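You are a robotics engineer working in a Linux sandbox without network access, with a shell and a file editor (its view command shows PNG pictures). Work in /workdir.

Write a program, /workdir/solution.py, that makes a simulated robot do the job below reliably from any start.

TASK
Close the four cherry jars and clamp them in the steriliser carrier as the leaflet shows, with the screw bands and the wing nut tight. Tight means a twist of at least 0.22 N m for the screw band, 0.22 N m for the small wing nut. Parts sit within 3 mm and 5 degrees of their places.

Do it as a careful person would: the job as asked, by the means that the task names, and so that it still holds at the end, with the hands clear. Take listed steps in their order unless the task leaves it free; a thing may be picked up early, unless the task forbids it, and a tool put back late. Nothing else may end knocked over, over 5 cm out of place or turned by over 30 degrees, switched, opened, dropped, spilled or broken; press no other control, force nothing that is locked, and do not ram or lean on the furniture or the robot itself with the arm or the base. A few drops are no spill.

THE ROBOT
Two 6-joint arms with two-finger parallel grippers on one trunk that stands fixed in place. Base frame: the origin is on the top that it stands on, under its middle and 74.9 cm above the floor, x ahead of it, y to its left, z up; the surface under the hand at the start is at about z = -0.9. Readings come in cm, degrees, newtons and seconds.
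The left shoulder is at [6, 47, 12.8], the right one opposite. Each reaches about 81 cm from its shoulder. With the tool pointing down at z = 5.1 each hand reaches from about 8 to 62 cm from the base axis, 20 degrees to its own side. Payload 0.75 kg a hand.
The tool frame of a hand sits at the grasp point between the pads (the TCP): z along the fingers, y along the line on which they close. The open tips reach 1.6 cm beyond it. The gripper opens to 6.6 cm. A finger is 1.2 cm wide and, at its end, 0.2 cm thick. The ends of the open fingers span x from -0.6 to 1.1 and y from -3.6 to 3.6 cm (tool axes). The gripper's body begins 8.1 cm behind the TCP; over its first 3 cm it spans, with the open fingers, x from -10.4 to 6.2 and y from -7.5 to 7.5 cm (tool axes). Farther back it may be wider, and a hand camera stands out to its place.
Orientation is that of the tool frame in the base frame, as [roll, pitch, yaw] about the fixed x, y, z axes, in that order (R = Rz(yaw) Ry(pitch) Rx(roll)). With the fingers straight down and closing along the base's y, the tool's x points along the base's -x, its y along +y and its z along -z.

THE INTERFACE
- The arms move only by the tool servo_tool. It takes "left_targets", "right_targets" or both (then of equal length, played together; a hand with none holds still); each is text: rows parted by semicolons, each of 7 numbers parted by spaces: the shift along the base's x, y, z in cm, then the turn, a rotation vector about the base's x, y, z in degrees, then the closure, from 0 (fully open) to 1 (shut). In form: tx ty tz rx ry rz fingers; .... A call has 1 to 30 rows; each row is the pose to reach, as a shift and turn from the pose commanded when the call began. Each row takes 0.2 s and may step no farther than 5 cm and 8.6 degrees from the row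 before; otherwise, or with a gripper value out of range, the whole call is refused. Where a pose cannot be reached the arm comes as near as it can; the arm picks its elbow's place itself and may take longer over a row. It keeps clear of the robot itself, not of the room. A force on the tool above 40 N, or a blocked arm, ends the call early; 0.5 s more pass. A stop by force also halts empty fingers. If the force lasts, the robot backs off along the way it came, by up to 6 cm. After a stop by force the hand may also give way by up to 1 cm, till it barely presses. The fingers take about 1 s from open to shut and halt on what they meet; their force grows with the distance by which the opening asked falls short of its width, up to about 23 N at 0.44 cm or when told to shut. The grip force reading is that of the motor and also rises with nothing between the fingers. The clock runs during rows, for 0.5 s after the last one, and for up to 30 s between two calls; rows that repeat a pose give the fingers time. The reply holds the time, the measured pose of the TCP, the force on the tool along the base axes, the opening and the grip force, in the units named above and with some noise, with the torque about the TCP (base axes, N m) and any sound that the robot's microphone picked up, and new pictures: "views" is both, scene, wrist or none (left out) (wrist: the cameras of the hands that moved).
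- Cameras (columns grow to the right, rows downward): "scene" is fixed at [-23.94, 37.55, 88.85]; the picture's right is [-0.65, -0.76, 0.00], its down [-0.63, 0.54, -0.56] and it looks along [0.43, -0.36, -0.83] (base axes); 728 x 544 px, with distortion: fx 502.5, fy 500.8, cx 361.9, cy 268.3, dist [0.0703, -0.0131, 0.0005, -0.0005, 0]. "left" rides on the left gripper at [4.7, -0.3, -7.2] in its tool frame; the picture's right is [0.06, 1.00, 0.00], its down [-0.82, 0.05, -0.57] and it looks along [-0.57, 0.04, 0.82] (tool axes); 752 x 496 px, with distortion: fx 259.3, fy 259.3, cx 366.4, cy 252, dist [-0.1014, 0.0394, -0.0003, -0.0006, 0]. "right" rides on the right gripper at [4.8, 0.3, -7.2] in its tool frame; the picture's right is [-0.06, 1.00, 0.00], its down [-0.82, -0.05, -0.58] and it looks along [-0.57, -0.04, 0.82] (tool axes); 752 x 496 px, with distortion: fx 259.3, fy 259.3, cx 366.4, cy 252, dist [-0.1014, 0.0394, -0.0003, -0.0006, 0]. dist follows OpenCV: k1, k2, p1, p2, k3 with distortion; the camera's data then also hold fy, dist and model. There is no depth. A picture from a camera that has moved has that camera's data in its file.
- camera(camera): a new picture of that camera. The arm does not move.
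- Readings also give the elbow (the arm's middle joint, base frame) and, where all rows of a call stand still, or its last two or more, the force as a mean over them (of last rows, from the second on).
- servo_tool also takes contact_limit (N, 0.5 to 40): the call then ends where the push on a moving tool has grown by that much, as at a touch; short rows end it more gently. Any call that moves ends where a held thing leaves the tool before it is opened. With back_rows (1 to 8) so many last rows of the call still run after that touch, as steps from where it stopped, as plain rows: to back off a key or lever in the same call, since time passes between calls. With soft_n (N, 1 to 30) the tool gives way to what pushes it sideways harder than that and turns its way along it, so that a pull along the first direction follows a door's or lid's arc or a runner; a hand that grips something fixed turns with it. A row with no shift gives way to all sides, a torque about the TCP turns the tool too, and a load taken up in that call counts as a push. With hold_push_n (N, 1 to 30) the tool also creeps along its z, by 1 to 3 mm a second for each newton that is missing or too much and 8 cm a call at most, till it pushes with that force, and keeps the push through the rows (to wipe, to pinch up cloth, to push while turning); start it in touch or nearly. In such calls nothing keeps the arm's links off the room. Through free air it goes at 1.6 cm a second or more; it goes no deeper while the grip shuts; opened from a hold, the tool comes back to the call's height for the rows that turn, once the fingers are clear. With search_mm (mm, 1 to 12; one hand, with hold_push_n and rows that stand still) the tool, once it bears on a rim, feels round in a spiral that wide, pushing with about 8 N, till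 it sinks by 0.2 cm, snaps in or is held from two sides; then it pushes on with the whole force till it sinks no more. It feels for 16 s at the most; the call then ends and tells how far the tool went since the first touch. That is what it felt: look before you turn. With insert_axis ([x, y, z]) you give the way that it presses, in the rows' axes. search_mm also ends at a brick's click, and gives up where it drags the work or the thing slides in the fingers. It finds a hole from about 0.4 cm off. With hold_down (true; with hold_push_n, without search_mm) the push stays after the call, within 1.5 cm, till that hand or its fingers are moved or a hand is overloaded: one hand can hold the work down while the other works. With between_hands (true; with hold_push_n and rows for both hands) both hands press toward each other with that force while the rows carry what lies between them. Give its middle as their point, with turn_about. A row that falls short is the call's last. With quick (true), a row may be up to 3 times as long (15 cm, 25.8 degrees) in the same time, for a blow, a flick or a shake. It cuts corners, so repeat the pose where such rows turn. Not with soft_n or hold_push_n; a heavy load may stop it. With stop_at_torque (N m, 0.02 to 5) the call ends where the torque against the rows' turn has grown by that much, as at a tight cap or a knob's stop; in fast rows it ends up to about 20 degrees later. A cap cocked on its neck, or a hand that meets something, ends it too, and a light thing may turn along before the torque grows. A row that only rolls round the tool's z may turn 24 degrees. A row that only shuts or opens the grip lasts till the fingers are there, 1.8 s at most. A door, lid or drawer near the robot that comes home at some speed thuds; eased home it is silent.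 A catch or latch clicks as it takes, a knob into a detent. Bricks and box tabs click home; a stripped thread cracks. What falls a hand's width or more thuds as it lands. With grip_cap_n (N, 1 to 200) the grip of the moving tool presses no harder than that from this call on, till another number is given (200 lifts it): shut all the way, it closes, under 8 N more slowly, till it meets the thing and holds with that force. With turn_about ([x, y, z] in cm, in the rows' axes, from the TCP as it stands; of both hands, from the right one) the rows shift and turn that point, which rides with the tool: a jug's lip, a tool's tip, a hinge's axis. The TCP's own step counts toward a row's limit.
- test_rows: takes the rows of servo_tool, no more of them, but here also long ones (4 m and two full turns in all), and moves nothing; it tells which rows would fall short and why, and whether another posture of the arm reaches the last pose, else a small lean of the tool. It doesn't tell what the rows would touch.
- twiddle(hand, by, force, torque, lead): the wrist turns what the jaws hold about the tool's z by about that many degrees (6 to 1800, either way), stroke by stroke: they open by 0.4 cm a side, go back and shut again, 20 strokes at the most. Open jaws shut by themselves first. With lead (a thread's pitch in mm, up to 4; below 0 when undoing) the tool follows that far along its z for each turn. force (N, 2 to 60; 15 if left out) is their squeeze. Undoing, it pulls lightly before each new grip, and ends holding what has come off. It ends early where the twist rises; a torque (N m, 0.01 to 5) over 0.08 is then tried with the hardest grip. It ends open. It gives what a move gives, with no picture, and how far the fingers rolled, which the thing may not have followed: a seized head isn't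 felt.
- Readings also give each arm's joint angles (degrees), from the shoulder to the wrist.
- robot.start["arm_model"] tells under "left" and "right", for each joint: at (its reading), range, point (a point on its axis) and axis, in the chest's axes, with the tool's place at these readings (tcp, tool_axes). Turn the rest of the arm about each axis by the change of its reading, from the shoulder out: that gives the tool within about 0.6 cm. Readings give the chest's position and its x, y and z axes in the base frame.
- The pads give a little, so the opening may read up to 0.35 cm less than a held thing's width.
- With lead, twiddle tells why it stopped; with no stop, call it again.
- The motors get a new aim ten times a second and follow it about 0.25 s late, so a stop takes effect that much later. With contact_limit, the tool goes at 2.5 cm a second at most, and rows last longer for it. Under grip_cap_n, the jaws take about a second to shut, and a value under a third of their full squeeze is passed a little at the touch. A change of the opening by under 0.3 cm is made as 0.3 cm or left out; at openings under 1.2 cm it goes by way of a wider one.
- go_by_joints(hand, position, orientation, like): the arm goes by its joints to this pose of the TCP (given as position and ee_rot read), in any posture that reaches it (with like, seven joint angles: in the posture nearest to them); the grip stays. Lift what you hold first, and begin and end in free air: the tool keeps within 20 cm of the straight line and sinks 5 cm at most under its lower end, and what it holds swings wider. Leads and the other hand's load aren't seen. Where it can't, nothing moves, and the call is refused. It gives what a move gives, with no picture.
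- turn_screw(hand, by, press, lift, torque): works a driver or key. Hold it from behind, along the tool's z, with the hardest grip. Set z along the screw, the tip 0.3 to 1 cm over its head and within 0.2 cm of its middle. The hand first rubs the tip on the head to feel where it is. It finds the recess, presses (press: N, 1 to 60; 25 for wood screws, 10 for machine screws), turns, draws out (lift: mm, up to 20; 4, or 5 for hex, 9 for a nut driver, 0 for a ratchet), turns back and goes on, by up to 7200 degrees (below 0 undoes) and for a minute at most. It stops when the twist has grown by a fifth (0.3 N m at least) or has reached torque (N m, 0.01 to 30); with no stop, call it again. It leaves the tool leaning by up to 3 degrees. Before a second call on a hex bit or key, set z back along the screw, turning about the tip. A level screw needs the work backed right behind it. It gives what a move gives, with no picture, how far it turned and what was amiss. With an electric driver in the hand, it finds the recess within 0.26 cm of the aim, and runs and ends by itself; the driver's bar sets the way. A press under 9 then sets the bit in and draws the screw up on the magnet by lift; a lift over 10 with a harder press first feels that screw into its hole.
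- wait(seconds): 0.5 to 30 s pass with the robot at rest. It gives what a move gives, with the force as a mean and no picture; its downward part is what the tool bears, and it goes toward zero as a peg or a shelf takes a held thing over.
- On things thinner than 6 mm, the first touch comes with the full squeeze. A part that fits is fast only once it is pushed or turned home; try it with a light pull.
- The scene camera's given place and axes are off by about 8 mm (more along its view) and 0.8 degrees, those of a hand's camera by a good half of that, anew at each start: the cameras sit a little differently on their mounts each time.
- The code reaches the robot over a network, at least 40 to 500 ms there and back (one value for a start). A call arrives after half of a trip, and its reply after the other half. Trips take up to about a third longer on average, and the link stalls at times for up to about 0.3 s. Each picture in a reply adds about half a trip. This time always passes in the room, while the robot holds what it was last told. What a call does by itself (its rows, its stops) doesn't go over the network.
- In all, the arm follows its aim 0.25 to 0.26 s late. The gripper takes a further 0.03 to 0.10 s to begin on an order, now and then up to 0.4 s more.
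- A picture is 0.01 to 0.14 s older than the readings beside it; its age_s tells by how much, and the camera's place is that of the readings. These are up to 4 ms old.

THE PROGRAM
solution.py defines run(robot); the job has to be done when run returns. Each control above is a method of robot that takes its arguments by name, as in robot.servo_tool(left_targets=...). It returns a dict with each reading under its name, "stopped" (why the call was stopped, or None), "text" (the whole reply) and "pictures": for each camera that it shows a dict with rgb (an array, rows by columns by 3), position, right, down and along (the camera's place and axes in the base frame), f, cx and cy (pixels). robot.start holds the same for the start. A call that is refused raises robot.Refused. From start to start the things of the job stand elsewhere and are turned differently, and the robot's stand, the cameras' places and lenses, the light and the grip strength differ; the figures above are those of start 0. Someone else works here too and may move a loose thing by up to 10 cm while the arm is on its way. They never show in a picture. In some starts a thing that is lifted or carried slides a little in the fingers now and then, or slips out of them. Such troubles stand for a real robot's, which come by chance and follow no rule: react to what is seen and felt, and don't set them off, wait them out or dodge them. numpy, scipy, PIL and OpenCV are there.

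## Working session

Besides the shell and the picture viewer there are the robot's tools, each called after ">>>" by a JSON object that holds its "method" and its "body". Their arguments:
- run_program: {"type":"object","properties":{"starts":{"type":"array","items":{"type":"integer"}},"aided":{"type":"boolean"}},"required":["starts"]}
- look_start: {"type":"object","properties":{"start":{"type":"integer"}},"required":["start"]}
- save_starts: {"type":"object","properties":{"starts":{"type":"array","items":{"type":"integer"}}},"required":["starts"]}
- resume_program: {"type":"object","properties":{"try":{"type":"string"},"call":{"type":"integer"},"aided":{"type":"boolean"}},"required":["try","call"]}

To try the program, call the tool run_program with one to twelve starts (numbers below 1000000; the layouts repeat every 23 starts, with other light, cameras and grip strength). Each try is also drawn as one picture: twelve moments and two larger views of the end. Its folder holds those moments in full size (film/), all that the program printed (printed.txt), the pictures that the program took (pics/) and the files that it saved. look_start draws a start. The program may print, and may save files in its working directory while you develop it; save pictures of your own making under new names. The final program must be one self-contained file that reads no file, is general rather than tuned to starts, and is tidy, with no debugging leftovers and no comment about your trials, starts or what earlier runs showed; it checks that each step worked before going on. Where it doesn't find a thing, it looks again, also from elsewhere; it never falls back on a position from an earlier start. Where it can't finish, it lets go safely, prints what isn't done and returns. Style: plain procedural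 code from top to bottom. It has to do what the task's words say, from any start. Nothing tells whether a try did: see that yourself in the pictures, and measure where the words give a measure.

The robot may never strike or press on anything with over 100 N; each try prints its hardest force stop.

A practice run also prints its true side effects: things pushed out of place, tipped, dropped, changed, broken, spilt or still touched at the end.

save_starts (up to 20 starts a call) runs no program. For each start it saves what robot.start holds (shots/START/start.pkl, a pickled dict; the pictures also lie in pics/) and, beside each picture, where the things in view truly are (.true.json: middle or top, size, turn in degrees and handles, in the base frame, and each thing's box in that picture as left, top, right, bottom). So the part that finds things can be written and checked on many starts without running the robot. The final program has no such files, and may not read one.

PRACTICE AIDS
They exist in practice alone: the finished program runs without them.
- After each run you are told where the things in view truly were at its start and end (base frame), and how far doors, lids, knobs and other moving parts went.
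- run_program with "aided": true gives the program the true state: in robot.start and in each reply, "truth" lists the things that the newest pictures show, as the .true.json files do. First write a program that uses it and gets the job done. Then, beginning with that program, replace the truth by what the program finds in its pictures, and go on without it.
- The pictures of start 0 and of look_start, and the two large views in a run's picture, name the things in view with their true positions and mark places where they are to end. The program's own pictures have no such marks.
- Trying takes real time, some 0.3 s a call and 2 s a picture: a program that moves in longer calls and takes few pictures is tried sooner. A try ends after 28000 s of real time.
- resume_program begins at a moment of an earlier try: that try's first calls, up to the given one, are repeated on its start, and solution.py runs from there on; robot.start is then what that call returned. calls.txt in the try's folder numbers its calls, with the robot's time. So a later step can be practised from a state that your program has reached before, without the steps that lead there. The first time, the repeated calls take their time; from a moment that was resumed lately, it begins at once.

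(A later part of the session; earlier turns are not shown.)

```bash
cd /workdir && cat src/p4_task.py
```

```text
# ---------------------------------------------------------------- looking round

# Where the left hand looks from (x, y, z, heading) and at (x, y); the right hand mirrors it.
LOOKOUTS = [(20, 6, 30, -70, 21, 0), (10, 22, 30, -70, 8, 18), (25, 22, 30, -50, 26, 20),
            (36, 12, 28, -40, 46, 4), (42, 30, 30, -30, 48, 28), (28, 42, 30, -60, 28, 42)]
# Views of the carrier: distance toward the shoulder, sideways and up, and the hand's roll.
CARRIER_VIEWS = [(3, 0, 18, 0), (7, -6, 18, -70), (4, 0, 17, -140), (18, 10, 16, -10), (6, 7, 22, 70), (10, 0, 20, 140)]
TABLE_CORNERS = (-12, -55), (84, 60)
LEAST_SCORE = {"jar": 0.3, "stopper": 0.55, "band": 0.2, "cross": 0.45, "nut": 0.3, "leaflet": 0.3}


def scan(cell, arm):
    """Pictures of an arm's side of the table; each round turns the hand another way."""
    make_room(cell, arm)
    side, views = SIDE[arm["hand"]], []
    for x, y, z, heading, at_x, at_y in LOOKOUTS:
        heading += (0, 60, -40)[cell["rounds"] % 3]
        travel(cell, arm, tool_pose((x, y * side, z), heading * side, np.array([at_x - x, (at_y - y) * side, -z])))
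        views.append(look(arm))
    return views


def circle_carrier(cell, arm, centre):
    side, views = SIDE[arm["hand"]], []
    outward = bearing(centre - SHOULDER[arm["hand"]])
    for back, aside, up, roll in CARRIER_VIEWS:
        for farther in range(20):
            offset = direction(outward) * -(back + farther) + direction(outward + 90) * aside * side + Z * up
            goal = tool_pose(centre + offset, outward + roll * side, -offset)
            if reachable(arm, goal):
                travel(cell, arm, goal)
                views.append(dict(look(arm), aimed=True))
                break
    return views


def list_parts(cell, views):
    """Note the loose parts that the views show, clear of the robot, the carrier and the leaflet."""
    cell["loose"] = []
    for kind in ("leaflet", "stopper", "cross", "jar", "band", "nut"):
        posts = posts_of(cell)
        wanted = len(SEATS.get(kind, [None])) - sum(part["kind"] == kind for part in cell["placed"])
        found = [{"kind": kind, "pose": pose} for score, pose in spot(kind, views, *TABLE_CORNERS, cell["table"])
                 if score > LEAST_SCORE[kind] and (norm(posts[:, :2] - pose[:2, 3], axis=1) - posts[:, 2]).min() > 0.5
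                 and sum(name == kind and norm(place - pose[:3, 3]) < 3 for name, place in cell["mistaken"]) < 2]
        cell["loose"] += found[:wanted]
    cell["rounds"] += 1


def survey(cell):
    list_parts(cell, [view for arm in cell["arms"] for view in scan(cell, arm)])


def get_bearings(cell):
    """Find the carrier, calibrate both arms on it and find the parts."""
    for _ in range(3):
        views, carrier = [], None
        for arm in cell["arms"]:
            seen = scan(cell, arm)
            note_wood(arm, seen)
            found = [entry for view in seen for entry in spot("carrier", [view], (0, -40), (60, 40), cell["table"])[:1]]
            if found:
                carrier = max(found, key=lambda entry: entry[0])[1]
                views += seen + circle_carrier(cell, arm, carrier[:3, 3])
        carrier = None if carrier is None else calibrate(cell["arms"], views, carrier)
        if carrier is not None:
            cell.update(carrier=carrier, table=carrier[2, 3])
            list_parts(cell, views)
            return
        cell["rounds"] += 1
    raise RuntimeError("the carrier was not found")


def find_assembly(cell, view, others=()):
    """The carrier's pose as this view shows it, or None."""
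    pose, share, _ = fit(view, assembly(cell), [0.3, 0.3, 0.05, 0.1, 0.1, 2], others)
    if share < 0.4:
        return None
    cell["carrier"] = frame((*pose[:2, 3], cell["table"]), Z * bearing(pose[:, 0]))
    return pose


# ---------------------------------------------------------------- planning grips

# Where the parts end, in the carrier's frame; a band and the nut on the start of their thread.
SEATS = {"jar": [frame((x, y, 0.8)) for x, y in WELLS], "stopper": [frame((x, y, 7.4)) for x, y in WELLS],
         "band": [frame((x, y, 7.6)) for x, y in WELLS], "cross": [frame(Z * 9.3, Z * 45)], "nut": [frame(Z * 12.1)]}
# How each is held: the height and width of the pinch and its place along the tool's x, the turns of
# the hand to the part, the turn after which the grip repeats, and how deep the part goes into its seat.
GRIPS = {
    "jar": {"height": 4.9, "width": 5.5, "forward": 0.25, "twists": [0], "period": 15, "depth": 1.6},
    "stopper": {"height": 1.1, "width": 4.9, "forward": 0.25, "twists": [0], "period": 15, "depth": 0.6},
    "band": {"height": 1.15, "width": 5.65, "forward": 0.25, "twists": [0], "period": 15, "depth": 1.0},
    "cross": {"height": 1.35, "width": 2.3, "forward": 0.25, "twists": [45, 20, 70], "period": 90, "depth": 3.2},
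    "nut": {"height": 0.85, "width": 5.3, "forward": 0.0, "twists": [90], "period": 180, "depth": 0.4},
}
LEANS = (0, 8, -8, 16, 24, 32)
HOVER = 3.2


def grip_of(kind, lean, twist, forward):
    """The tool's pose in the frame of the part that it holds."""
    return (frame(Z * GRIPS[kind]["height"], Z * twist) @ frame(rotation=Y * (180 - lean)) @ frame((-forward, 0, -1.0)))


def best_turn(arm, pose, grip, period, rise, posts, roll=0):
    """Of the part's like turns, the one with the most room for the hand, as (merit, pose)."""
    best = (-np.inf, pose)
    for yaw in range(0, 360, period):
        turned = pose @ frame(rotation=Z * yaw)
        tool = turned @ grip
        if reachable(arm, moved(tool, Z * rise)) and reachable(arm, tool):
            room, joints = clearance(tool, posts), joints_for(arm, tool)
            merit = min(room, 1.5) - 0.002 * abs(joints[5] - roll) - 0.03 * max(30 - joints[2], 0)
            if room > 0.3 and merit > best[0]:
                best = (merit, turned)
    return best


def plan_route(cell, part, target, seated=True):
    """The best way for one hand to take a part to a target pose; its merit is -inf if there is none."""
    kind, spec = part["kind"], GRIPS[part["kind"]]
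    screwed_at_once = seated and kind == "nut"
    rest = dict(cell, loose=[other for other in cell["loose"] if other is not part])
    around_part, around_target = posts_of(rest, part["pose"][:3, 3]), posts_of(rest, target[:3, 3])
    best = {"merit": -np.inf}
    for lean in [0] if screwed_at_once else LEANS:
        for twist in spec["twists"]:
            cost = 0.04 * abs(lean) + 0.01 * abs(twist - spec["twists"][0])
            for arm in cell["arms"] if best["merit"] < 3 - cost else []:
                grip = grip_of(kind, lean, twist, spec["forward"])
                taking, start = best_turn(arm, part["pose"], grip, spec["period"], HOVER, around_part)
                giving, end = best_turn(arm, target, grip, 90 if seated and kind == "cross" else 15,
                                        spec["depth"] + 1, around_target, -90 * screwed_at_once)
                if taking + giving - cost > best["merit"]:
                    best = {"merit": taking + giving - cost, "arm": arm, "part": part, "grip": grip, "from": start, "to": end}
    return best


def plan_relay(cell, part, target):
    """A route to a free place on the table from which the part can go on to its target."""
    posts = posts_of(dict(cell, loose=[other for other in cell["loose"] if other is not part]))
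    size = max(np.hypot(x, y) + radius for x, y, _, radius, _, _ in SHAPES[part["kind"]]["solids"])
    places = [np.array([x, y, cell["table"]]) for x in range(10, 50, 2) for y in range(-30, 31, 2)]
    places = [place for place in places if (norm(posts[:, :2] - place[:2], axis=1) - posts[:, 2]).min() > size + 1.5]
    for place in sorted(places, key=lambda place: max(norm(place - shoulder) for shoulder in SHOULDER.values()))[:40]:
        route = plan_route(cell, part, frame(place), seated=False)
        if route["merit"] > -np.inf and plan_route(cell, dict(part, pose=route["to"]), target)["merit"] > -np.inf:
            return route
    return None


# ---------------------------------------------------------------- picking and placing

def holds(arm, kind):
    return arm["closure"] == 1 and abs(reading(arm, "grip_width") - GRIPS[kind]["width"]) < 0.45


def level(pose):
    return frame(pose[:3, 3], Z * bearing(pose[:, 0]))


def rise(arm, height):
    here = tool_of(arm)
    move_freely(arm, upright_path(arm, here, here[2, 3], here[2, 3] + height)[1:], pace=1.5)


def let_go(arm):
    play(arm, [arm["joints"]])
    set_opening(arm, FULL_OPENING)


def close_in(cell, arm, kind, pose, grip, view, others):
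    """Bring the open fingers round a part that the view shows, and shut them on it."""
    for height in (HOVER, 0, None):
        pose, share, _ = fit(view, [{"kind": kind, "pose": pose}], [0.5, 0.5, 0.1, 0.1, 0.1, 6], others, search=20)
        if share < 0.4:
            return False
        goal = moved(level(pose) @ grip, Z * (height or 0))
        if height:
            move_freely(arm, upright_path(arm, goal, max(tool_of(arm)[2, 3], goal[2, 3]), goal[2, 3]), pace=3)
        elif norm(goal[:2, 3] - tool_of(arm)[:2, 3]) > 0.2:
            settle(arm, moved(goal, Z * (tool_of(arm)[2, 3] - goal[2, 3])), upright=0.5)
        if not height and not settle(arm, goal, sideways=0.12):
            return False
        if height is not None:
            view = look(arm)
    set_opening(arm, 0)
    return holds(arm, kind)


def pick(cell, route):
    """Take a loose part off the table. Returns whether the hand holds it."""
    arm, part, pose = route["arm"], route["part"], route["from"]
    kind, place = part["kind"], pose[:3, 3]
    cell["loose"] = [other for other in cell["loose"] if other is not part]
    make_room(cell, arm)
    travel(cell, arm, moved(pose @ route["grip"], Z * 13))
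    view = look(arm)
    found = [seen for score, seen in spot(kind, [view], place - 14, place + 14, cell["table"])
             if score > LEAST_SCORE[kind] and norm(seen[:3, 3] - place) < 3]
    if not found:
        cell["mistaken"].append((kind, place))
        return False
    if close_in(cell, arm, kind, nearest_turn(found[0], pose, GRIPS[kind]["period"]), route["grip"], view, cell["loose"]):
        rise(arm, 2)
    if not holds(arm, kind):
        let_go(arm)
    return holds(arm, kind)


def in_hand(arm, kind, grip, view):
    """The held part as the view shows it, or None."""
    tool = tool_of(arm)
    pose, share, _ = fit(view, [{"kind": kind, "pose": tool @ inv(grip)}], [0.2, 0.1, 0.2, 0.5, 1.5, 3],
                         search=20, axes=tool[:3, :3])
    return {"kind": kind, "pose": pose} if share > 0.4 and holds(arm, kind) else None


def wiggle(arm, foot):
    """Circle the foot of the held part round where it bears."""
    shifts = direction(np.arange(16) * 67.5) * np.r_[np.linspace(0.15, 0.4, 13), 0.3, 0.15, 0][:, None]
    play(arm, [arm["aim"] + wrist_nudge(arm, foot, shift) for shift in shifts])


def lower(arm, goal, foot, depth):
    """Lower the held part in steps that press but lightly. Returns how far above the goal it stays."""
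    stalls = 0
    while stalls < 2:
        before, miss = arm["joints"], apply(tool_of(arm), foot) - apply(goal, foot)
        if miss[2] < 0.12 or arm["reply"]["stopped"]:
            break
        inside = miss[2] < depth - 0.5
        step = min(miss[2] + 0.05, 0.7 if inside else 0.45)
        below = joints_for(arm, moved(tool_of(arm), -Z * step))
        way = move(arm, [below + wrist_nudge(arm, foot, -miss * (not inside))], pace=0.3)
        gained = miss[2] - (apply(tool_of(arm), foot) - apply(goal, foot))[2]
        if gained > step - 0.12:
            trust_readings(arm, before, way)
        elif gained < 0.1:
            stalls += 1
            if stalls == 1 and miss[2] > 0.3:
                wiggle(arm, foot)
    return (apply(tool_of(arm), foot) - apply(goal, foot))[2]


def set_down(cell, route, pose):
    """Stand the held part on the table."""
    arm, grip, kind = route["arm"], route["grip"], route["part"]["kind"]
    travel(cell, arm, moved(pose @ grip, Z * 2), grip[2, 3])
    held = in_hand(arm, kind, grip, look(arm))
    if held:
        grip = inv(held["pose"]) @ tool_of(arm)
    if holds(arm, kind):
        settle(arm, moved(pose @ grip, Z * 0.6), sideways=0.3, upright=0.3)
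        lower(arm, pose @ grip, inv(grip)[:3, 3], 0)
        cell["loose"].append({"kind": kind, "pose": pose})
    let_go(arm)


def insert(cell, arm, kind, grip, seat):
    """Put the held part, which hovers over its seat, into it. Returns whether it went in."""
    depth = GRIPS[kind]["depth"]
    for _ in range(4):
        view = look(arm)
        held = in_hand(arm, kind, grip, view)
        carrier = find_assembly(cell, view, [held]) if held else None
        if carrier is None:
            return False
        grip = inv(held["pose"]) @ tool_of(arm)
        target = carrier @ seat
        goal, foot = (target if kind == "cross" else nearest_turn(target, held["pose"], 1)) @ grip, inv(grip)[:3, 3]
        settle(arm, moved(goal, Z * (depth + 0.35)), foot, sideways=0.04)
        if holds(arm, kind) and lower(arm, goal, foot, depth) < 0.3:
            return holds(arm, kind)
        if not holds(arm, kind):
            return False
        rise(arm, goal[2, 3] + depth + 1 - tool_of(arm)[2, 3])
    return False


def inspect(cell, arm, kind, seat):
    """Where a part that should be on that seat is, in the carrier's frame, or None."""
    view = look(arm)
    carrier = find_assembly(cell, view, [{"kind": kind, "pose": cell["carrier"] @ seat}])
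    if carrier is None:
        return None
    pose, share, _ = fit(view, [{"kind": kind, "pose": carrier @ seat}], [0.2, 0.2, 0.2, 1, 1, 5], assembly(cell))
    return inv(carrier) @ pose if share > 0.4 else None


# ---------------------------------------------------------------- screwing

# The turn of one stroke, the push while running down and the height of the part's foot when home.
THREADS = {"band": {"stroke": 110, "push": 7, "home": 7.05}, "nut": {"stroke": 180, "push": 3, "home": 11.5}}
TIGHT = 0.3


def plan_strokes(cell, kind, pose):
    """The arm and the part's turn with which a whole stroke has the most room."""
    grip, posts, best = grip_of(kind, 0, GRIPS[kind]["twists"][0], 0), posts_of(cell, pose[:3, 3]), (-np.inf, None, None)
    sweep = np.linspace(0, THREADS[kind]["stroke"], 8)
    for arm in cell["arms"]:
        for yaw in range(0, 360, 5 if kind == "band" else 180):
            start = pose @ frame(rotation=Z * yaw)
            roll = joints_for(arm, start @ grip)[5]
            if reachable(arm, moved(start @ grip, Z * 0.5)) and roll + sweep[-1] < HIGHEST[5]:
                room = min(clearance(start @ frame(-0.5 * Z, -Z * turn) @ grip, posts) for turn in sweep)
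                merit = min(room, 1.5) - 0.001 * abs(roll + sweep[4]) - 0.02 * norm(tool_of(arm)[:3, 3] - pose[:3, 3])
                if merit > best[0]:
                    best = (merit, arm, start)
    return best[1], best[2], grip


def twist_of(arm, readings=1):
    """The torque against a clockwise turn, as a mean of some readings."""
    torques = [reading(arm, "wrist_torque")[2]]
    for _ in range(readings - 1):
        play(arm, [arm["aim"]])
        torques.append(reading(arm, "wrist_torque")[2])
    return np.mean(torques)


def turn_pressing(arm, force, angle, step, **options):
    aim = pressing(arm, force)
    rolls = np.linspace(0, angle, int(np.ceil(angle / step)) + 1)
    return play(arm, [aim] + [aim + roll * np.eye(6)[5] for roll in rolls], **options)


def tighten(arm, kind, friction):
    """Bear down, so that what is below can't turn along, and twist by small steps until it is tight."""
    height = tool_of(arm)[2, 3]
    for force in (13, 16, 19) if kind == "band" else (6, 10, 14):
        aim = np.r_[pressing(arm, force)[:5], max(arm["aim"][5], arm["joints"][5])]
        for _ in range(6):
            aim = aim + 1.5 * np.eye(6)[5]
            play(arm, [aim] * 2)
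            if not holds(arm, kind) or tool_of(arm)[2, 3] < height - 0.5:
                return False
            if twist_of(arm) - friction > TIGHT and twist_of(arm, 4) - friction > TIGHT:
                return True
    return False


def screw_home(cell, kind, seat, holder=None):
    """Run a band or the nut down its thread by strokes and tighten it. Returns its last seat, or None."""
    thread, frictions = THREADS[kind], []
    arm, pose, grip = plan_strokes(cell, kind, cell["carrier"] @ level(seat))
    if arm is None:
        return None
    if holder is None:
        make_room(cell, arm)
        over = moved(pose @ grip, Z * HOVER)
        if norm(tool_of(arm)[:3, 3] - over[:3, 3]) > 3:
            travel(cell, arm, over)
        move_freely(arm, [within_reach(arm, over)])
        settle(arm, true_tool(arm, within_reach(arm, moved(pose @ grip, Z * 1.7))), Z * 1.6, upright=0.3)
    seat = inv(cell["carrier"]) @ pose
    for _ in range(30):
        if not holds(arm, kind):
            settle(arm, cell["carrier"] @ seat @ grip, sideways=0.25, upright=0.3)
            seen = inspect(cell, arm, kind, seat)
            if seen is None:
                return None
            seat = level(seen)
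            settle(arm, cell["carrier"] @ seat @ grip, sideways=0.07)
            set_opening(arm, 0)
        start = arm["joints"]
        near_home = seat[2, 3] - thread["home"] < 0.3
        turn_pressing(arm, thread["push"], thread["stroke"], 6.5 if near_home else 8, stop_at_torque=0.12)
        friction = np.median(frictions or [0.1])
        if near_home and (arm["reply"]["stopped"] or twist_of(arm, 2) - friction > 0.1):
            if tighten(arm, kind, friction):
                turned = arm["joints"][5] - start[5]
                let_go(arm)
                rise(arm, HOVER)
                return inspect(cell, arm, kind, moved(seat, Z * (thread["home"] - seat[2, 3]), -Z * turned))
        turned = arm["joints"][5] - start[5]
        back = turned if kind == "band" else 180 * round(turned / 180)
        seat = seat @ frame(rotation=Z * (back - turned))
        let_go(arm)
        move_freely(arm, [arm["joints"] - back * np.eye(6)[5]])
        frictions.append(-twist_of(arm))
    return None


# ---------------------------------------------------------------- the job

def empty_seats(cell, kind):
    return [seat for seat in SEATS[kind]
            if not any(part["kind"] == kind and norm(part["seat"][:2, 3] - seat[:2, 3]) < 2 for part in cell["placed"])]


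def choose_route(cell, kind, seats):
    """The part and seat to join next, so that the rest stay as easy as may be."""
    parts = [part for part in cell["loose"] if part["kind"] == kind]
    routes = [[plan_route(cell, part, cell["carrier"] @ seat) for seat in seats] for part in parts]
    merits = np.maximum([[route["merit"] for route in row] for row in routes], -10)
    row, column = max(zip(*linear_sum_assignment(-merits)), key=lambda pair: merits[pair])
    return parts[row], column, routes[row][column]


def install(cell, route, seat):
    """Carry the held part to its seat and fasten it. Returns where it sits then, or None."""
    arm, grip, kind = route["arm"], route["grip"], route["part"]["kind"]
    travel(cell, arm, moved(cell["carrier"] @ seat @ grip, Z * (GRIPS[kind]["depth"] + 1.5)), grip[2, 3])
    if not insert(cell, arm, kind, grip, seat):
        if holds(arm, kind):
            set_down(cell, route, route["from"])
        let_go(arm)
        return None
    if kind == "nut":
        return screw_home(cell, kind, seat, arm)
    let_go(arm)
    rise(arm, HOVER)
    seat = inspect(cell, arm, kind, seat)
    return screw_home(cell, kind, seat) if kind == "band" and seat is not None else seat


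def fit_all(cell, kind):
    """Put every part of one kind in its place."""
    setbacks = 0
    while seats := empty_seats(cell, kind):
        if setbacks > 5:
            raise RuntimeError(f"a {kind} could not be put in its place")
        if any(part["kind"] == kind for part in cell["loose"]):
            part, index, route = choose_route(cell, kind, seats)
            if route["merit"] == -np.inf:
                route = plan_relay(cell, part, cell["carrier"] @ seats[index])
                if route and pick(cell, route):
                    set_down(cell, route, route["to"])
                    setbacks += 0.5
                    continue
            elif pick(cell, route):
                seat = install(cell, route, inv(cell["carrier"]) @ route["to"])
                if seat is not None:
                    cell["placed"].append({"kind": kind, "seat": level(seat)})
                    continue
        setbacks += 1
        survey(cell)


def run(robot):
    cell = {"arms": [new_arm(robot, hand) for hand in ("right", "left")], "table": -0.5,
            "loose": [], "placed": [], "mistaken": [], "rounds": 0}
    try:
        get_bearings(cell)
        for kind in SEATS:
            fit_all(cell, kind)
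        print("Done: the jars are closed and clamped.")
    except RuntimeError as error:
        print("Not done:", error)
    for arm in cell["arms"]:
        let_go(arm)
        park(cell, arm)
```

```bash
cd /workdir && cat dev/harness.py dev/build.sh dev/off.py dev/mont.py dev/common.py dev/t8.py dev/t12.py
```

```text
# ================= development harness =================
import pickle, sys, time, traceback, copy
np.set_printoptions(precision=2, suppress=True, linewidth=220, legacy='1.25')
DEV = dict(n=0, fits=[], truth={}, out=None, cell=None, clock=0, views={})
def say(*a): print(DEV['n'], 't%.0f' % DEV['clock'], *a, file=DEV['out'], flush=True)
def stack(): return '>'.join([f.name for f in traceback.extract_stack() if f.name in OWN and f.name not in ('run','fit_all','play','move','move_freely','fit','install')][-3:])
def strip(arm): return {k: v for k, v in arm.items() if k not in ('robot', 'reply')}
class Tap:
    def __init__(s, r): s.r = r; s.start = r.start; s.Refused = r.Refused
    def test_rows(s, **k): DEV['n'] += 1; return s.r.test_rows(**k)
    def servo_tool(s, **k):
        r = s.r.servo_tool(**k); DEV['n'] += 1; DEV['clock'] = r['clock']; h = 'left' if 'left_targets' in k else 'right'; c = DEV['cell']
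        arm = [a for a in c['arms'] if a['hand'] == h][0]; q = inverse(h, read_tool(r, h)); T = true_tool(arm, q)
        ex = {a: b for a, b in r.items() if not any(x in a for x in ('position','ee_rot','wrist_','grip_width','finger_force','joint','elbow','chest','clock','text','pictures','truth','stopped','mean force'))}
        say('  .', h[0], stack(), k[h + '_targets'].count(';') + 1, T[:3, 3] - Z * c['table'], 'tl', np.degrees(T[:2, 2]).round(1), 'q5 %.1f' % q[5], 'F', r[h + '_wrist_force'], 'Tz', r[h + '_wrist_torque'][2], 'w', r[h + '_grip_width'], r[h + '_finger_force'], r['stopped'] or '', ex or '')
        if r['stopped'] and 'torque' not in r['stopped'] or ex: say('!!', stack(), r['stopped'], ex)
        if r['pictures']: DEV['truth'] = r.get('truth', []); DEV['rgb'] = r['pictures'][h]['rgb']
        return r
OWN = {k for k, v in list(globals().items()) if getattr(v, '__code__', None) and v.__globals__ is globals()} - {'say', 'stack'}
def tap(name, after):
    f = globals()[name]
    def g(*a, **k):
        t = time.process_time(); r = f(*a, **k); DEV['dt'] = time.process_time() - t; after(r, *a, **k); return r
    globals()[name] = g
def after_view(v, arm, reply):
    v['n'] = DEV['n']; v['truth'] = DEV['truth']
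    DEV['views'][v['n']] = dict({k: x for k, x in v.items() if k not in ('image', 'arm')}, hand=arm['hand'], png=cv2.imencode('.png', DEV['rgb'])[1])
def after_fit(r, view, parts, spread, others=(), **k):
    if 'sight_carrier' in stack(): return
    kind = parts[0]['kind']; t = [t for t in view['truth'] if kind in t['name']]; s = ''
    if t:
        t = min(t, key=lambda t: norm(t['centre'] - r[0][:3, 3])); s = 'TRUE %s %s yaw %s tilt %s' % (t['centre'][:2], t['foot_top_z'][0], t['yaw'], t['tilt'])
    say(' fit', stack(), kind, r[0][:3, 3], 'yaw %.0f' % bearing(r[0][:, 0]), 'd', difference(r[0], parts[0]['pose']), 'share %.2f' % r[1], s)
    DEV['fits'].append(dict(n=view['n'], parts=copy.deepcopy(parts), spread=spread, others=copy.deepcopy(list(others)), k=k, pose=r[0], share=r[1], where=stack()))
def snapshot(cell):
    DEV.setdefault('cells', {})[DEV['n']] = copy.deepcopy(dict(cell, arms=[strip(a) for a in cell['arms']]))
def after_route(r, cell, kind, seats):
    snapshot(cell); rt = r[2]
    say('ROUTE', kind, r[0]['pose'][:2, 3], 'merit %.2f' % rt['merit'], 'cpu %.1f' % DEV['dt'], *([rt['arm']['hand'], 'to', rt['to'][:2, 3], 'lean %.0f' % np.degrees(np.arccos(-rt['grip'][2, 2].clip(-1, 1)))] if 'arm' in rt else []))
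tap('make_view', after_view); tap('fit', after_fit); tap('choose_route', after_route)
tap('list_parts', lambda r, cell, views: say('PARTS cpu %.1f' % DEV['dt'], [(p['kind'], *p['pose'][:2, 3].round(1).tolist()) for p in cell['loose']]))
tap('calibrate', lambda r, arms, *a: say('CAL cpu %.1f' % DEV['dt'], None if r is None else r[:3, 3], *[a['errors'].round(1) for a in arms]))
for nm in ('pick', 'insert', 'lower', 'tighten', 'wiggle'): tap(nm, lambda r, *a, nm=nm, **k: say(nm.upper(), r))
tap('inspect', lambda r, cell, arm, kind, seat, *a: say('INSPECT', kind, None if r is None else (r[:3, 3], difference(r, seat))))
tap('settle', lambda r, *a, **k: r or say('!! settle failed', stack()))
real_run, real_bearings, real_fit_all = run, get_bearings, fit_all
def get_bearings(cell):
    DEV['cell'] = cell
    if not RESUME: return real_bearings(cell)
    old = pickle.load(open('/workdir/runs/%s/dev.pkl' % RESUME[0], 'rb'))['cells'][RESUME[1]]; DEV['n'] = RESUME[1]
    for a, b in zip(cell['arms'], old.pop('arms')): a.update(b)
    cell.update(old)
def run(robot):
    DEV['out'] = open('trace.txt', 'w'); t = Tap(robot)
    if RESUME: t.start = dict(robot.start, pictures=pickle.load(open('/workdir/shots/0/start.pkl', 'rb'))['pictures'])
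    try: real_run(t)
    except BaseException: say(traceback.format_exc()); print(traceback.format_exc()[-600:])
    finally:
        snapshot(DEV['cell']); pickle.dump({k: DEV[k] for k in ('fits', 'views', 'cells')}, open('dev.pkl', 'wb'))
#!/bin/bash
# build.sh [clean | RESUME-tuple] [extra python]
cd /workdir
if [ "$1" = clean ]; then cat src/p[1-4]*.py > solution.py
else (cat src/p[1-4]*.py dev/harness.py; echo "RESUME = ${1:-None}"; echo "$2") > solution.py; fi
python3 -m py_compile solution.py && python3 -c "exec(open('solution.py').read())"
import pickle,sys,time
from mont import mont
for f in ('p1_geometry','p2_vision'): exec(open(f'/workdir/src/{f}.py').read())
np.set_printoptions(precision=2,suppress=True,linewidth=220,legacy='1.25')
KIND={'small cherry jar':'jar','glass stopper':'stopper','hold-down cross':'cross','screw band':'band','small wing nut':'nut','steriliser carrier':'carrier','leaflet':'leaflet'}
def loadrun(st,run='012'):
    L=pickle.load(open(f'/workdir/runs/{run}_start{st}/log.pkl','rb')); B=pickle.load(open(f'/workdir/dev/ba_012_start{st}.pkl','rb'))
    parts=[dict(kind=KIND[t['name']],pose=frame([*t['centre'][:2],B['z0']],Z*t['yaw'])) for t in B['th']]
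    return L,parts,B['z0']
def overlay(view,parts,others=(),z=3,pad=15,size=None,col=(0,255,0)):
    _,uv,_=visible_edges(view,parts,others); im=view['image'][...,::-1].astype(np.uint8)
    if not len(uv): return np.zeros((10,10,3),np.uint8)
    lo,hi=uv.min(0)-pad,uv.max(0)+pad
    if size: z=size/(hi-lo).max(); c=(lo+hi)/2; lo=c-size/z/2; hi=c+size/z/2
    im=cv2.warpAffine(im,np.array([[z,0,-lo[0]*z],[0,z,-lo[1]*z]]),tuple(((hi-lo)*z).round().astype(int)),flags=cv2.INTER_CUBIC)
    for u in uv: cv2.circle(im,tuple(((u-lo)*z*16).astype(int)),14,col,-1,cv2.LINE_AA,4)
    return im
def geofit(kind,make,g,obs,keys,reaches=(5,4,3,3,2,2),sd=(.1,.1,.1,.2,.2,1)):
    """obs: list of (view,pose,others); returns refined g and poses"""
    poses=[o[1] for o in obs]; n=len(keys); g0=dict(g)
    for reach in reaches:
        H=np.zeros((n+6*len(obs),)*2); b=np.zeros(len(H)); R=[]
        for i,(v,P0,others) in enumerate(obs):
            P=poses[i]; cam=camera_of(v); eye=apply(inv(P),cam[:3,3]); SHAPES[kind].update(make(g))
            E,_=edges_of(kind,eye); W=apply(P,E); pts,uv,nn=visible_edges(v,[dict(kind=kind,pose=P)],others)
            s=slice(n+6*i,n+6*i+6); pr=np.diag(np.array(sd,float)**-2); H[s,s]+=pr; b[s]-=pr@difference(P,P0)
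            if len(pts)<5: continue
            idx=[np.argmin(norm(W-p,axis=1)) for p in pts]; off,w=seek_edges(v,uv,nn,reach); w=w/(1+(off/(reach/3))**2)
            r=((project(v,cam,pts[:,None]+0.01*np.eye(3))-uv[:,None])*nn[:,None]).sum(2)/0.01
            Jm=np.zeros((len(pts),len(H))); Jm[:,s]=np.c_[r,np.radians(np.cross(pts-P[:3,3],r))]
            for j,k in enumerate(keys):
                for e in (1e-5,-1e-5):
                    SHAPES[kind].update(make({**g,k:g[k]+e})); E2,_=edges_of(kind,eye)
                    if len(E2)==len(E): Jm[:,j]=((apply(P,E2)-W)[idx]*r).sum(1)/e; break
            H+=Jm.T*w@Jm; b+=Jm.T*w@off; R.append(off[w>0])
        H[:n,:n]+=np.eye(n)*10; b[:n]-=10*np.array([g[k]-g0[k] for k in keys]); x=np.linalg.solve(H,b)
        for j,k in enumerate(keys): g[k]+=x[j]
        poses=[moved(P,d[:3],d[3:]) for P,d in zip(poses,x[n:].reshape(-1,6))]
    SHAPES[kind].update(make(g)); print(kind,{k:round(float(v),3) for k,v in g.items()},'res',np.median(abs(np.concatenate(R))).round(2))
    return poses
import sys,cv2,numpy as np
def mont(fs,cols=2,scale=1.0,out='/workdir/v/a.png'):
    ims=[cv2.imread(f) if isinstance(f,str) else f for f in fs]
    h=max(i.shape[0] for i in ims); w=max(i.shape[1] for i in ims)
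    ims=[cv2.copyMakeBorder(i,0,h-i.shape[0],0,w-i.shape[1],0) for i in ims]
    for f,i in zip(fs,ims):
        if isinstance(f,str): cv2.putText(i,f.split('/')[-1],(5,h-8),0,.6,(0,255,255),2)
    while len(ims)%cols: ims.append(np.zeros_like(ims[0]))
    m=np.vstack([np.hstack(ims[i:i+cols]) for i in range(0,len(ims),cols)])
    if scale!=1: m=cv2.resize(m,None,fx=scale,fy=scale,interpolation=cv2.INTER_AREA if scale<1 else cv2.INTER_CUBIC)
    cv2.imwrite(out,m)
if __name__=='__main__': mont(sys.argv[3:],int(sys.argv[1]),float(sys.argv[2]))
import json,pickle,glob,os
import numpy as np
def things(i):
    out={}
    for c in ('scene','left','right'):
        for x in json.load(open(f'/workdir/shots/{i}/pics/000_{c}.true.json'))['things']:
            out[(x['name'],tuple(x['centre']))]=x
    return list(out.values())
def start(i): return pickle.load(open(f'/workdir/shots/{i}/start.pkl','rb'))
IDS=sorted(int(os.path.basename(p)) for p in glob.glob('/workdir/shots/*') if os.path.exists(p+'/start.pkl'))
from off import *
AR=pickle.load(open('arms_true.pkl','rb'))
for st in map(int,sys.argv[1:]):
    L,parts,z0=loadrun(st); arms={h:{'hand':h,'given mount':read_mount(L[0],h)} for h in SIDE}
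    V=[dict(make_view(arms[h],d),aimed=d['tag']=='calib') for d in L for h in SIDE if h in d['pictures'] and d['tag'] in ('survey','calib','')]
    C0=[p['pose'] for p in parts if p['kind']=='carrier'][0]
    for a in arms.values(): set_errors(a,np.zeros(18)); note_wood(a,[v for v in V if v['arm'] is a and not v['aimed']])
    F=sorted([f for v in V if v['arm']['hand']=='left' and not v['aimed'] for f in spot('carrier',[v],(0,-35),(60,45),-0.5)[:1]],key=lambda e:-e[0])
    t=time.time(); C=calibrate(list(arms.values()),V,F[0][1]); C=nearest_turn(C,C0,90)
    print(st,'first',' '.join('%.2f(%.1f)'%(s,norm(P[:2,3]-C0[:2,3])) for s,P in F),'carrier err',difference(C,C0),'t=%.0f'%(time.time()-t))
    for h,a in arms.items():
        E=[]
        for x,y in WELLS:
            for z in (7,14):
                for rel in (-120,0,120):
                    p=apply(C0,(x*.3,y*.3,z)); T=tool_pose(p,bearing(p-SHOULDER[h])+rel); q=joints_for(AR[st,h],T); E.append(difference(C0@inv(C)@true_tool(a,q),true_tool(AR[st,h],q)))
        print('  ',h,'max tool err',abs(np.array(E)).max(0),'mount',difference(inv(a['mount']),inv(AR[st,h]['mount'])))
    out=''
    for kind,n in (('jar',4),('stopper',4),('band',4),('cross',1),('nut',1)):
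        F=spot(kind,V,(-12,-55),(70,60),C[2,3]); T=[C@inv(C0)@p['pose'] for p in parts if p['kind']==kind]
        e=[min(norm(P[:2,3]-t[:2,3]) for t in T) for s,P in F]
        out+=' '+kind+' '+' '.join('%.2f(%.1f)'%(s,d) if d<2.5 else 'X%.2f[%.0f,%.0f]'%(s,*P[:2,3]) for (s,P),d in list(zip(F,e))[n-1:n+1])
    print('  ',out)
from off import *
from common import things, IDS, start
for f in ('p3_motion','p4_task'): exec(open(f'/workdir/src/{f}.py').read())
class R: pass
for st in map(int,sys.argv[1:]):
    th=things(st); r=R(); r.start=start(st); z0=th[0]['foot_top_z'][0]
    P=[dict(kind=KIND[t['name']],pose=frame([*t['centre'][:2],z0],Z*t['yaw'])) for t in th]
    for p in P:
        if p['kind']=='leaflet': p['pose']=p['pose']@frame(rotation=Z*90)@frame(-9.65*X)
    C=[p for p in P if p['kind']=='carrier']
    if not C: continue
    cell=dict(arms=[new_arm(r,h) for h in SIDE],table=z0,loose=[p for p in P if p['kind']!='carrier'],placed=[],carrier=C[0]['pose']); out=''; t=time.time()
    for kind in SEATS:
        out+=' | '
        while (seats:=empty_seats(cell,kind)) and any(p['kind']==kind for p in cell['loose']):
            part,i,rt=choose_route(cell,kind,seats)
            if rt['merit']==-np.inf:
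                rt=plan_relay(cell,part,cell['carrier']@seats[i]); out+='RELAY%s>%s '%(part['pose'][:2,3],rt and rt['to'][:2,3])
            if rt: out+='%s%.0f(%.1f) '%(rt['arm']['hand'][0],np.degrees(np.arccos(-rt['grip'][2,2].clip(-1,1))),rt['merit'])
            if kind=='band':
                a,p,g=plan_strokes(cell,kind,cell['carrier']@seats[i]); out+='' if a else 'NOSTROKE '
            cell['loose']=[p for p in cell['loose'] if p is not part]; cell['placed'].append(dict(kind=kind,seat=seats[i]))
    print(st,out,'%.0fs'%(time.time()-t),flush=True)
```

```bash
cd /workdir/dev && (OMP_NUM_THREADS=1 timeout 500 python3 t8.py 0 1 > /tmp/a.txt 2>&1 & OMP_NUM_THREADS=1 timeout 500 python3 t8.py 2 3 > /tmp/b.txt 2>&1; wait; cat /tmp/a.txt /tmp/b.txt); tail -3 ../solution.py
```

```text
0 first 0.72(2.6) 0.57(3.4) 0.54(2.6) 0.44(1.0) 0.40(1.4) 0.24(38.3) 0.24(1.7) carrier err [-0.39  0.21 -0.19  0.    0.    0.39] t=8
   left max tool err [0.04 0.04 0.1  0.08 0.24 0.2 ] mount [ 0.02  0.03 -0.04 -0.03 -0.03 -0.17]
   right max tool err [0.03 0.05 0.03 0.16 0.14 0.13] mount [ 0.01  0.04 -0.04  0.13  0.02 -0.07]
    jar 0.55(0.8) X0.22[68,-2] stopper 0.95(0.1) X0.42[65,-16] band 0.83(0.1) X0.14[-9,-32] cross 0.91(0.2) X0.26[62,17] nut 0.72(0.0) X0.37[16,-45]
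1 first 0.64(0.6) 0.61(1.3) 0.58(0.4) 0.46(0.6) 0.32(9.3) 0.21(29.7) 0.20(30.9) carrier err [ 0.09  0.05 -0.14  0.    0.   -0.09] t=7
   left max tool err [0.02 0.03 0.03 0.01 0.22 0.13] mount [ 0.02 -0.01 -0.01 -0.01 -0.05 -0.05]
   right max tool err [0.05 0.05 0.07 0.03 0.02 0.03] mount [ 0.06  0.06 -0.05 -0.01 -0.07 -0.03]
    jar 0.59(1.6) X0.33[66,0] stopper 0.90(0.2) X0.41[18,-37] band 0.25(1.1) X0.14[20,38] cross 0.90(0.1) X0.25[62,-9] nut 0.70(0.1) X0.36[-10,-35]
2 first 0.75(0.5) 0.65(1.6) 0.58(1.8) 0.58(0.9) 0.34(1.6) 0.34(1.6) 0.28(1.4) carrier err [-0.12  0.01 -0.12  0.    0.    0.44] t=8
   left max tool err [0.03 0.05 0.07 0.08 0.12 0.42] mount [ 0.01  0.03 -0.04  0.05 -0.03  0.02]
   right max tool err [0.02 0.04 0.02 0.04 0.07 0.22] mount [ 0.04  0.03  0.01  0.07  0.02 -0.13]
    jar 0.54(0.5) stopper 0.92(0.3) X0.43[68,-2] band 0.85(0.2) X0.20[-10,31] cross 0.90(0.2) X0.31[65,27] nut 0.77(0.2) X0.36[7,-41]
3 first 0.67(0.7) 0.58(1.3) 0.54(1.4) 0.45(3.1) 0.40(0.5) 0.29(2.8) 0.29(2.3) carrier err [ 0.18 -0.12 -0.13  0.    0.   -0.21] t=8
   left max tool err [0.02 0.03 0.05 0.14 0.05 0.03] mount [ 0.03  0.03 -0.03  0.02  0.01 -0.  ]
   right max tool err [0.03 0.02 0.05 0.05 0.01 0.06] mount [ 0.    0.05 -0.03 -0.   -0.06  0.03]
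    jar 0.59(0.8) stopper 0.94(0.1) X0.48[67,-21] band 0.64(0.2) X0.20[15,54] cross 0.90(0.1) X0.29[68,12] nut 0.56(0.2) X0.34[17,-47]
        snapshot(DEV['cell']); pickle.dump({k: DEV[k] for k in ('fits', 'views', 'cells')}, open('dev.pkl', 'wb'))
RESUME = None
def survey(cell): raise RuntimeError('survey')
```

>>> {"method": "run_program", "body": {"starts": [0,2], "aided": true}}

```text
start 0: the program ran to its end; ended at 247 s after 153 calls; force stops 0; side effects: none; picture: runs/014_start0/film.png
truly, at the start (base frame, cm): small cherry jar middle [27.0, 24.0, 2.7], turned -29.0 degrees; glass stopper middle [9.7, 12.1, 0.0], turned 5.0 degrees; small cherry jar middle [41.2, 42.2, 2.7], turned 117.0 degrees; glass stopper middle [51.5, -11.2, 0.0], turned 162.0 degrees; small cherry jar middle [47.1, 30.8, 2.7], turned 66.0 degrees; glass stopper middle [36.0, -15.7, 0.0], turned -10.0 degrees; small cherry jar middle [6.6, 27.0, 2.7], turned -125.0 degrees; glass stopper middle [28.6, -17.4, 0.0], turned -96.0 degrees; hold-down cross middle [48.3, 14.6, 0.2], turned -48.0 degrees; screw band middle [24.1, -40.5, -0.1], turned -132.0 degrees; screw band middle [5.9, -17.0, -0.1], turned -101.0 degrees; screw band middle [49.7, -2.3, -0.1], turned 10.0 degrees; screw band middle [40.2, -28.8, -0.1], turned -85.0 degrees; small wing nut middle [20.8, 32.8, 0.0], turned 16.0 degrees; steriliser carrier middle [27.3, 3.9, 5.3], turned -87.0 degrees; leaflet middle [72.1, 3.6, 12.3], turned -85.0 degrees
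truly, at the end (base frame, cm): small cherry jar middle [27.0, 24.0, 2.7], turned -29.0 degrees; glass stopper middle [9.7, 12.1, 0.0], turned 5.0 degrees; small cherry jar middle [31.2, 8.4, 3.5], turned 120.0 degrees; glass stopper middle [51.5, -11.2, 0.0], turned 162.0 degrees; small cherry jar middle [22.9, 7.7, 3.5], turned 9.0 degrees; glass stopper middle [36.0, -15.7, 0.0], turned -10.0 degrees; small cherry jar middle [23.4, -0.6, 3.5], turned -122.0 degrees; glass stopper middle [28.6, -17.4, 0.0], turned -96.0 degrees; hold-down cross middle [48.3, 14.6, 0.2], turned -48.0 degrees; screw band middle [24.1, -40.5, -0.1], turned -132.0 degrees; screw band middle [5.9, -17.0, -0.1], turned -101.0 degrees; screw band middle [49.7, -2.3, -0.1], turned 10.0 degrees; screw band middle [40.2, -28.8, -0.1], turned -85.0 degrees; small wing nut middle [20.8, 32.8, 0.0], turned 16.0 degrees
Not done: survey

start 2: the program ran to its end; ended at 241 s after 118 calls; force stops 0; side effects: none; picture: runs/014_start2/film.png
truly, at the start (base frame, cm): small cherry jar middle [10.0, 2.8, 3.1], turned 47.0 degrees; glass stopper middle [35.1, -32.0, 0.5], turned 61.0 degrees; small cherry jar middle [31.4, 42.1, 3.1], turned -173.0 degrees; glass stopper middle [3.2, -17.0, 0.5], turned -136.0 degrees; small cherry jar middle [48.8, 5.1, 3.1], turned 122.0 degrees; glass stopper middle [59.3, 7.7, 0.5], turned -61.0 degrees; small cherry jar middle [20.8, 21.0, 3.1], turned -24.0 degrees; glass stopper middle [53.4, -26.0, 0.5], turned 175.0 degrees; hold-down cross middle [53.8, 26.4, 0.6], turned 95.0 degrees; screw band middle [26.9, -21.7, 0.3], turned 75.0 degrees; screw band middle [16.0, -27.3, 0.3], turned -124.0 degrees; screw band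 middle [39.2, -10.6, 0.3], turned -157.0 degrees; screw band middle [43.5, -25.4, 0.3], turned 164.0 degrees; small wing nut middle [38.7, 23.3, 0.4], turned 136.0 degrees; steriliser carrier middle [31.0, 5.1, 5.8], turned -87.0 degrees; leaflet middle [75.1, 17.7, 12.8], turned -85.0 degrees
truly, at the end (base frame, cm): small cherry jar middle [27.0, 0.5, 3.9], turned -70.0 degrees; glass stopper middle [35.1, -32.0, 0.5], turned 61.0 degrees; small cherry jar middle [31.4, 42.1, 3.1], turned -173.0 degrees; glass stopper middle [3.2, -17.0, 0.5], turned -136.0 degrees; small cherry jar middle [35.0, 9.5, 3.9], turned 66.0 degrees; glass stopper middle [59.3, 7.7, 0.5], turned -61.0 degrees; small cherry jar middle [20.8, 21.0, 3.1], turned -24.0 degrees; glass stopper middle [53.4, -26.0, 0.5], turned 175.0 degrees; hold-down cross middle [53.8, 26.4, 0.6], turned 95.0 degrees; screw band middle [26.9, -21.7, 0.3], turned 75.0 degrees; screw band middle [16.0, -27.3, 0.3], turned -124.0 degrees; screw band middle [39.2, -10.6, 0.3], turned -157.0 degrees; screw band middle [43.5, -25.4, 0.3], turned 164.0 degrees; small wing nut middle [38.7, 23.3, 0.4], turned 136.0 degrees
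Not done: survey
```

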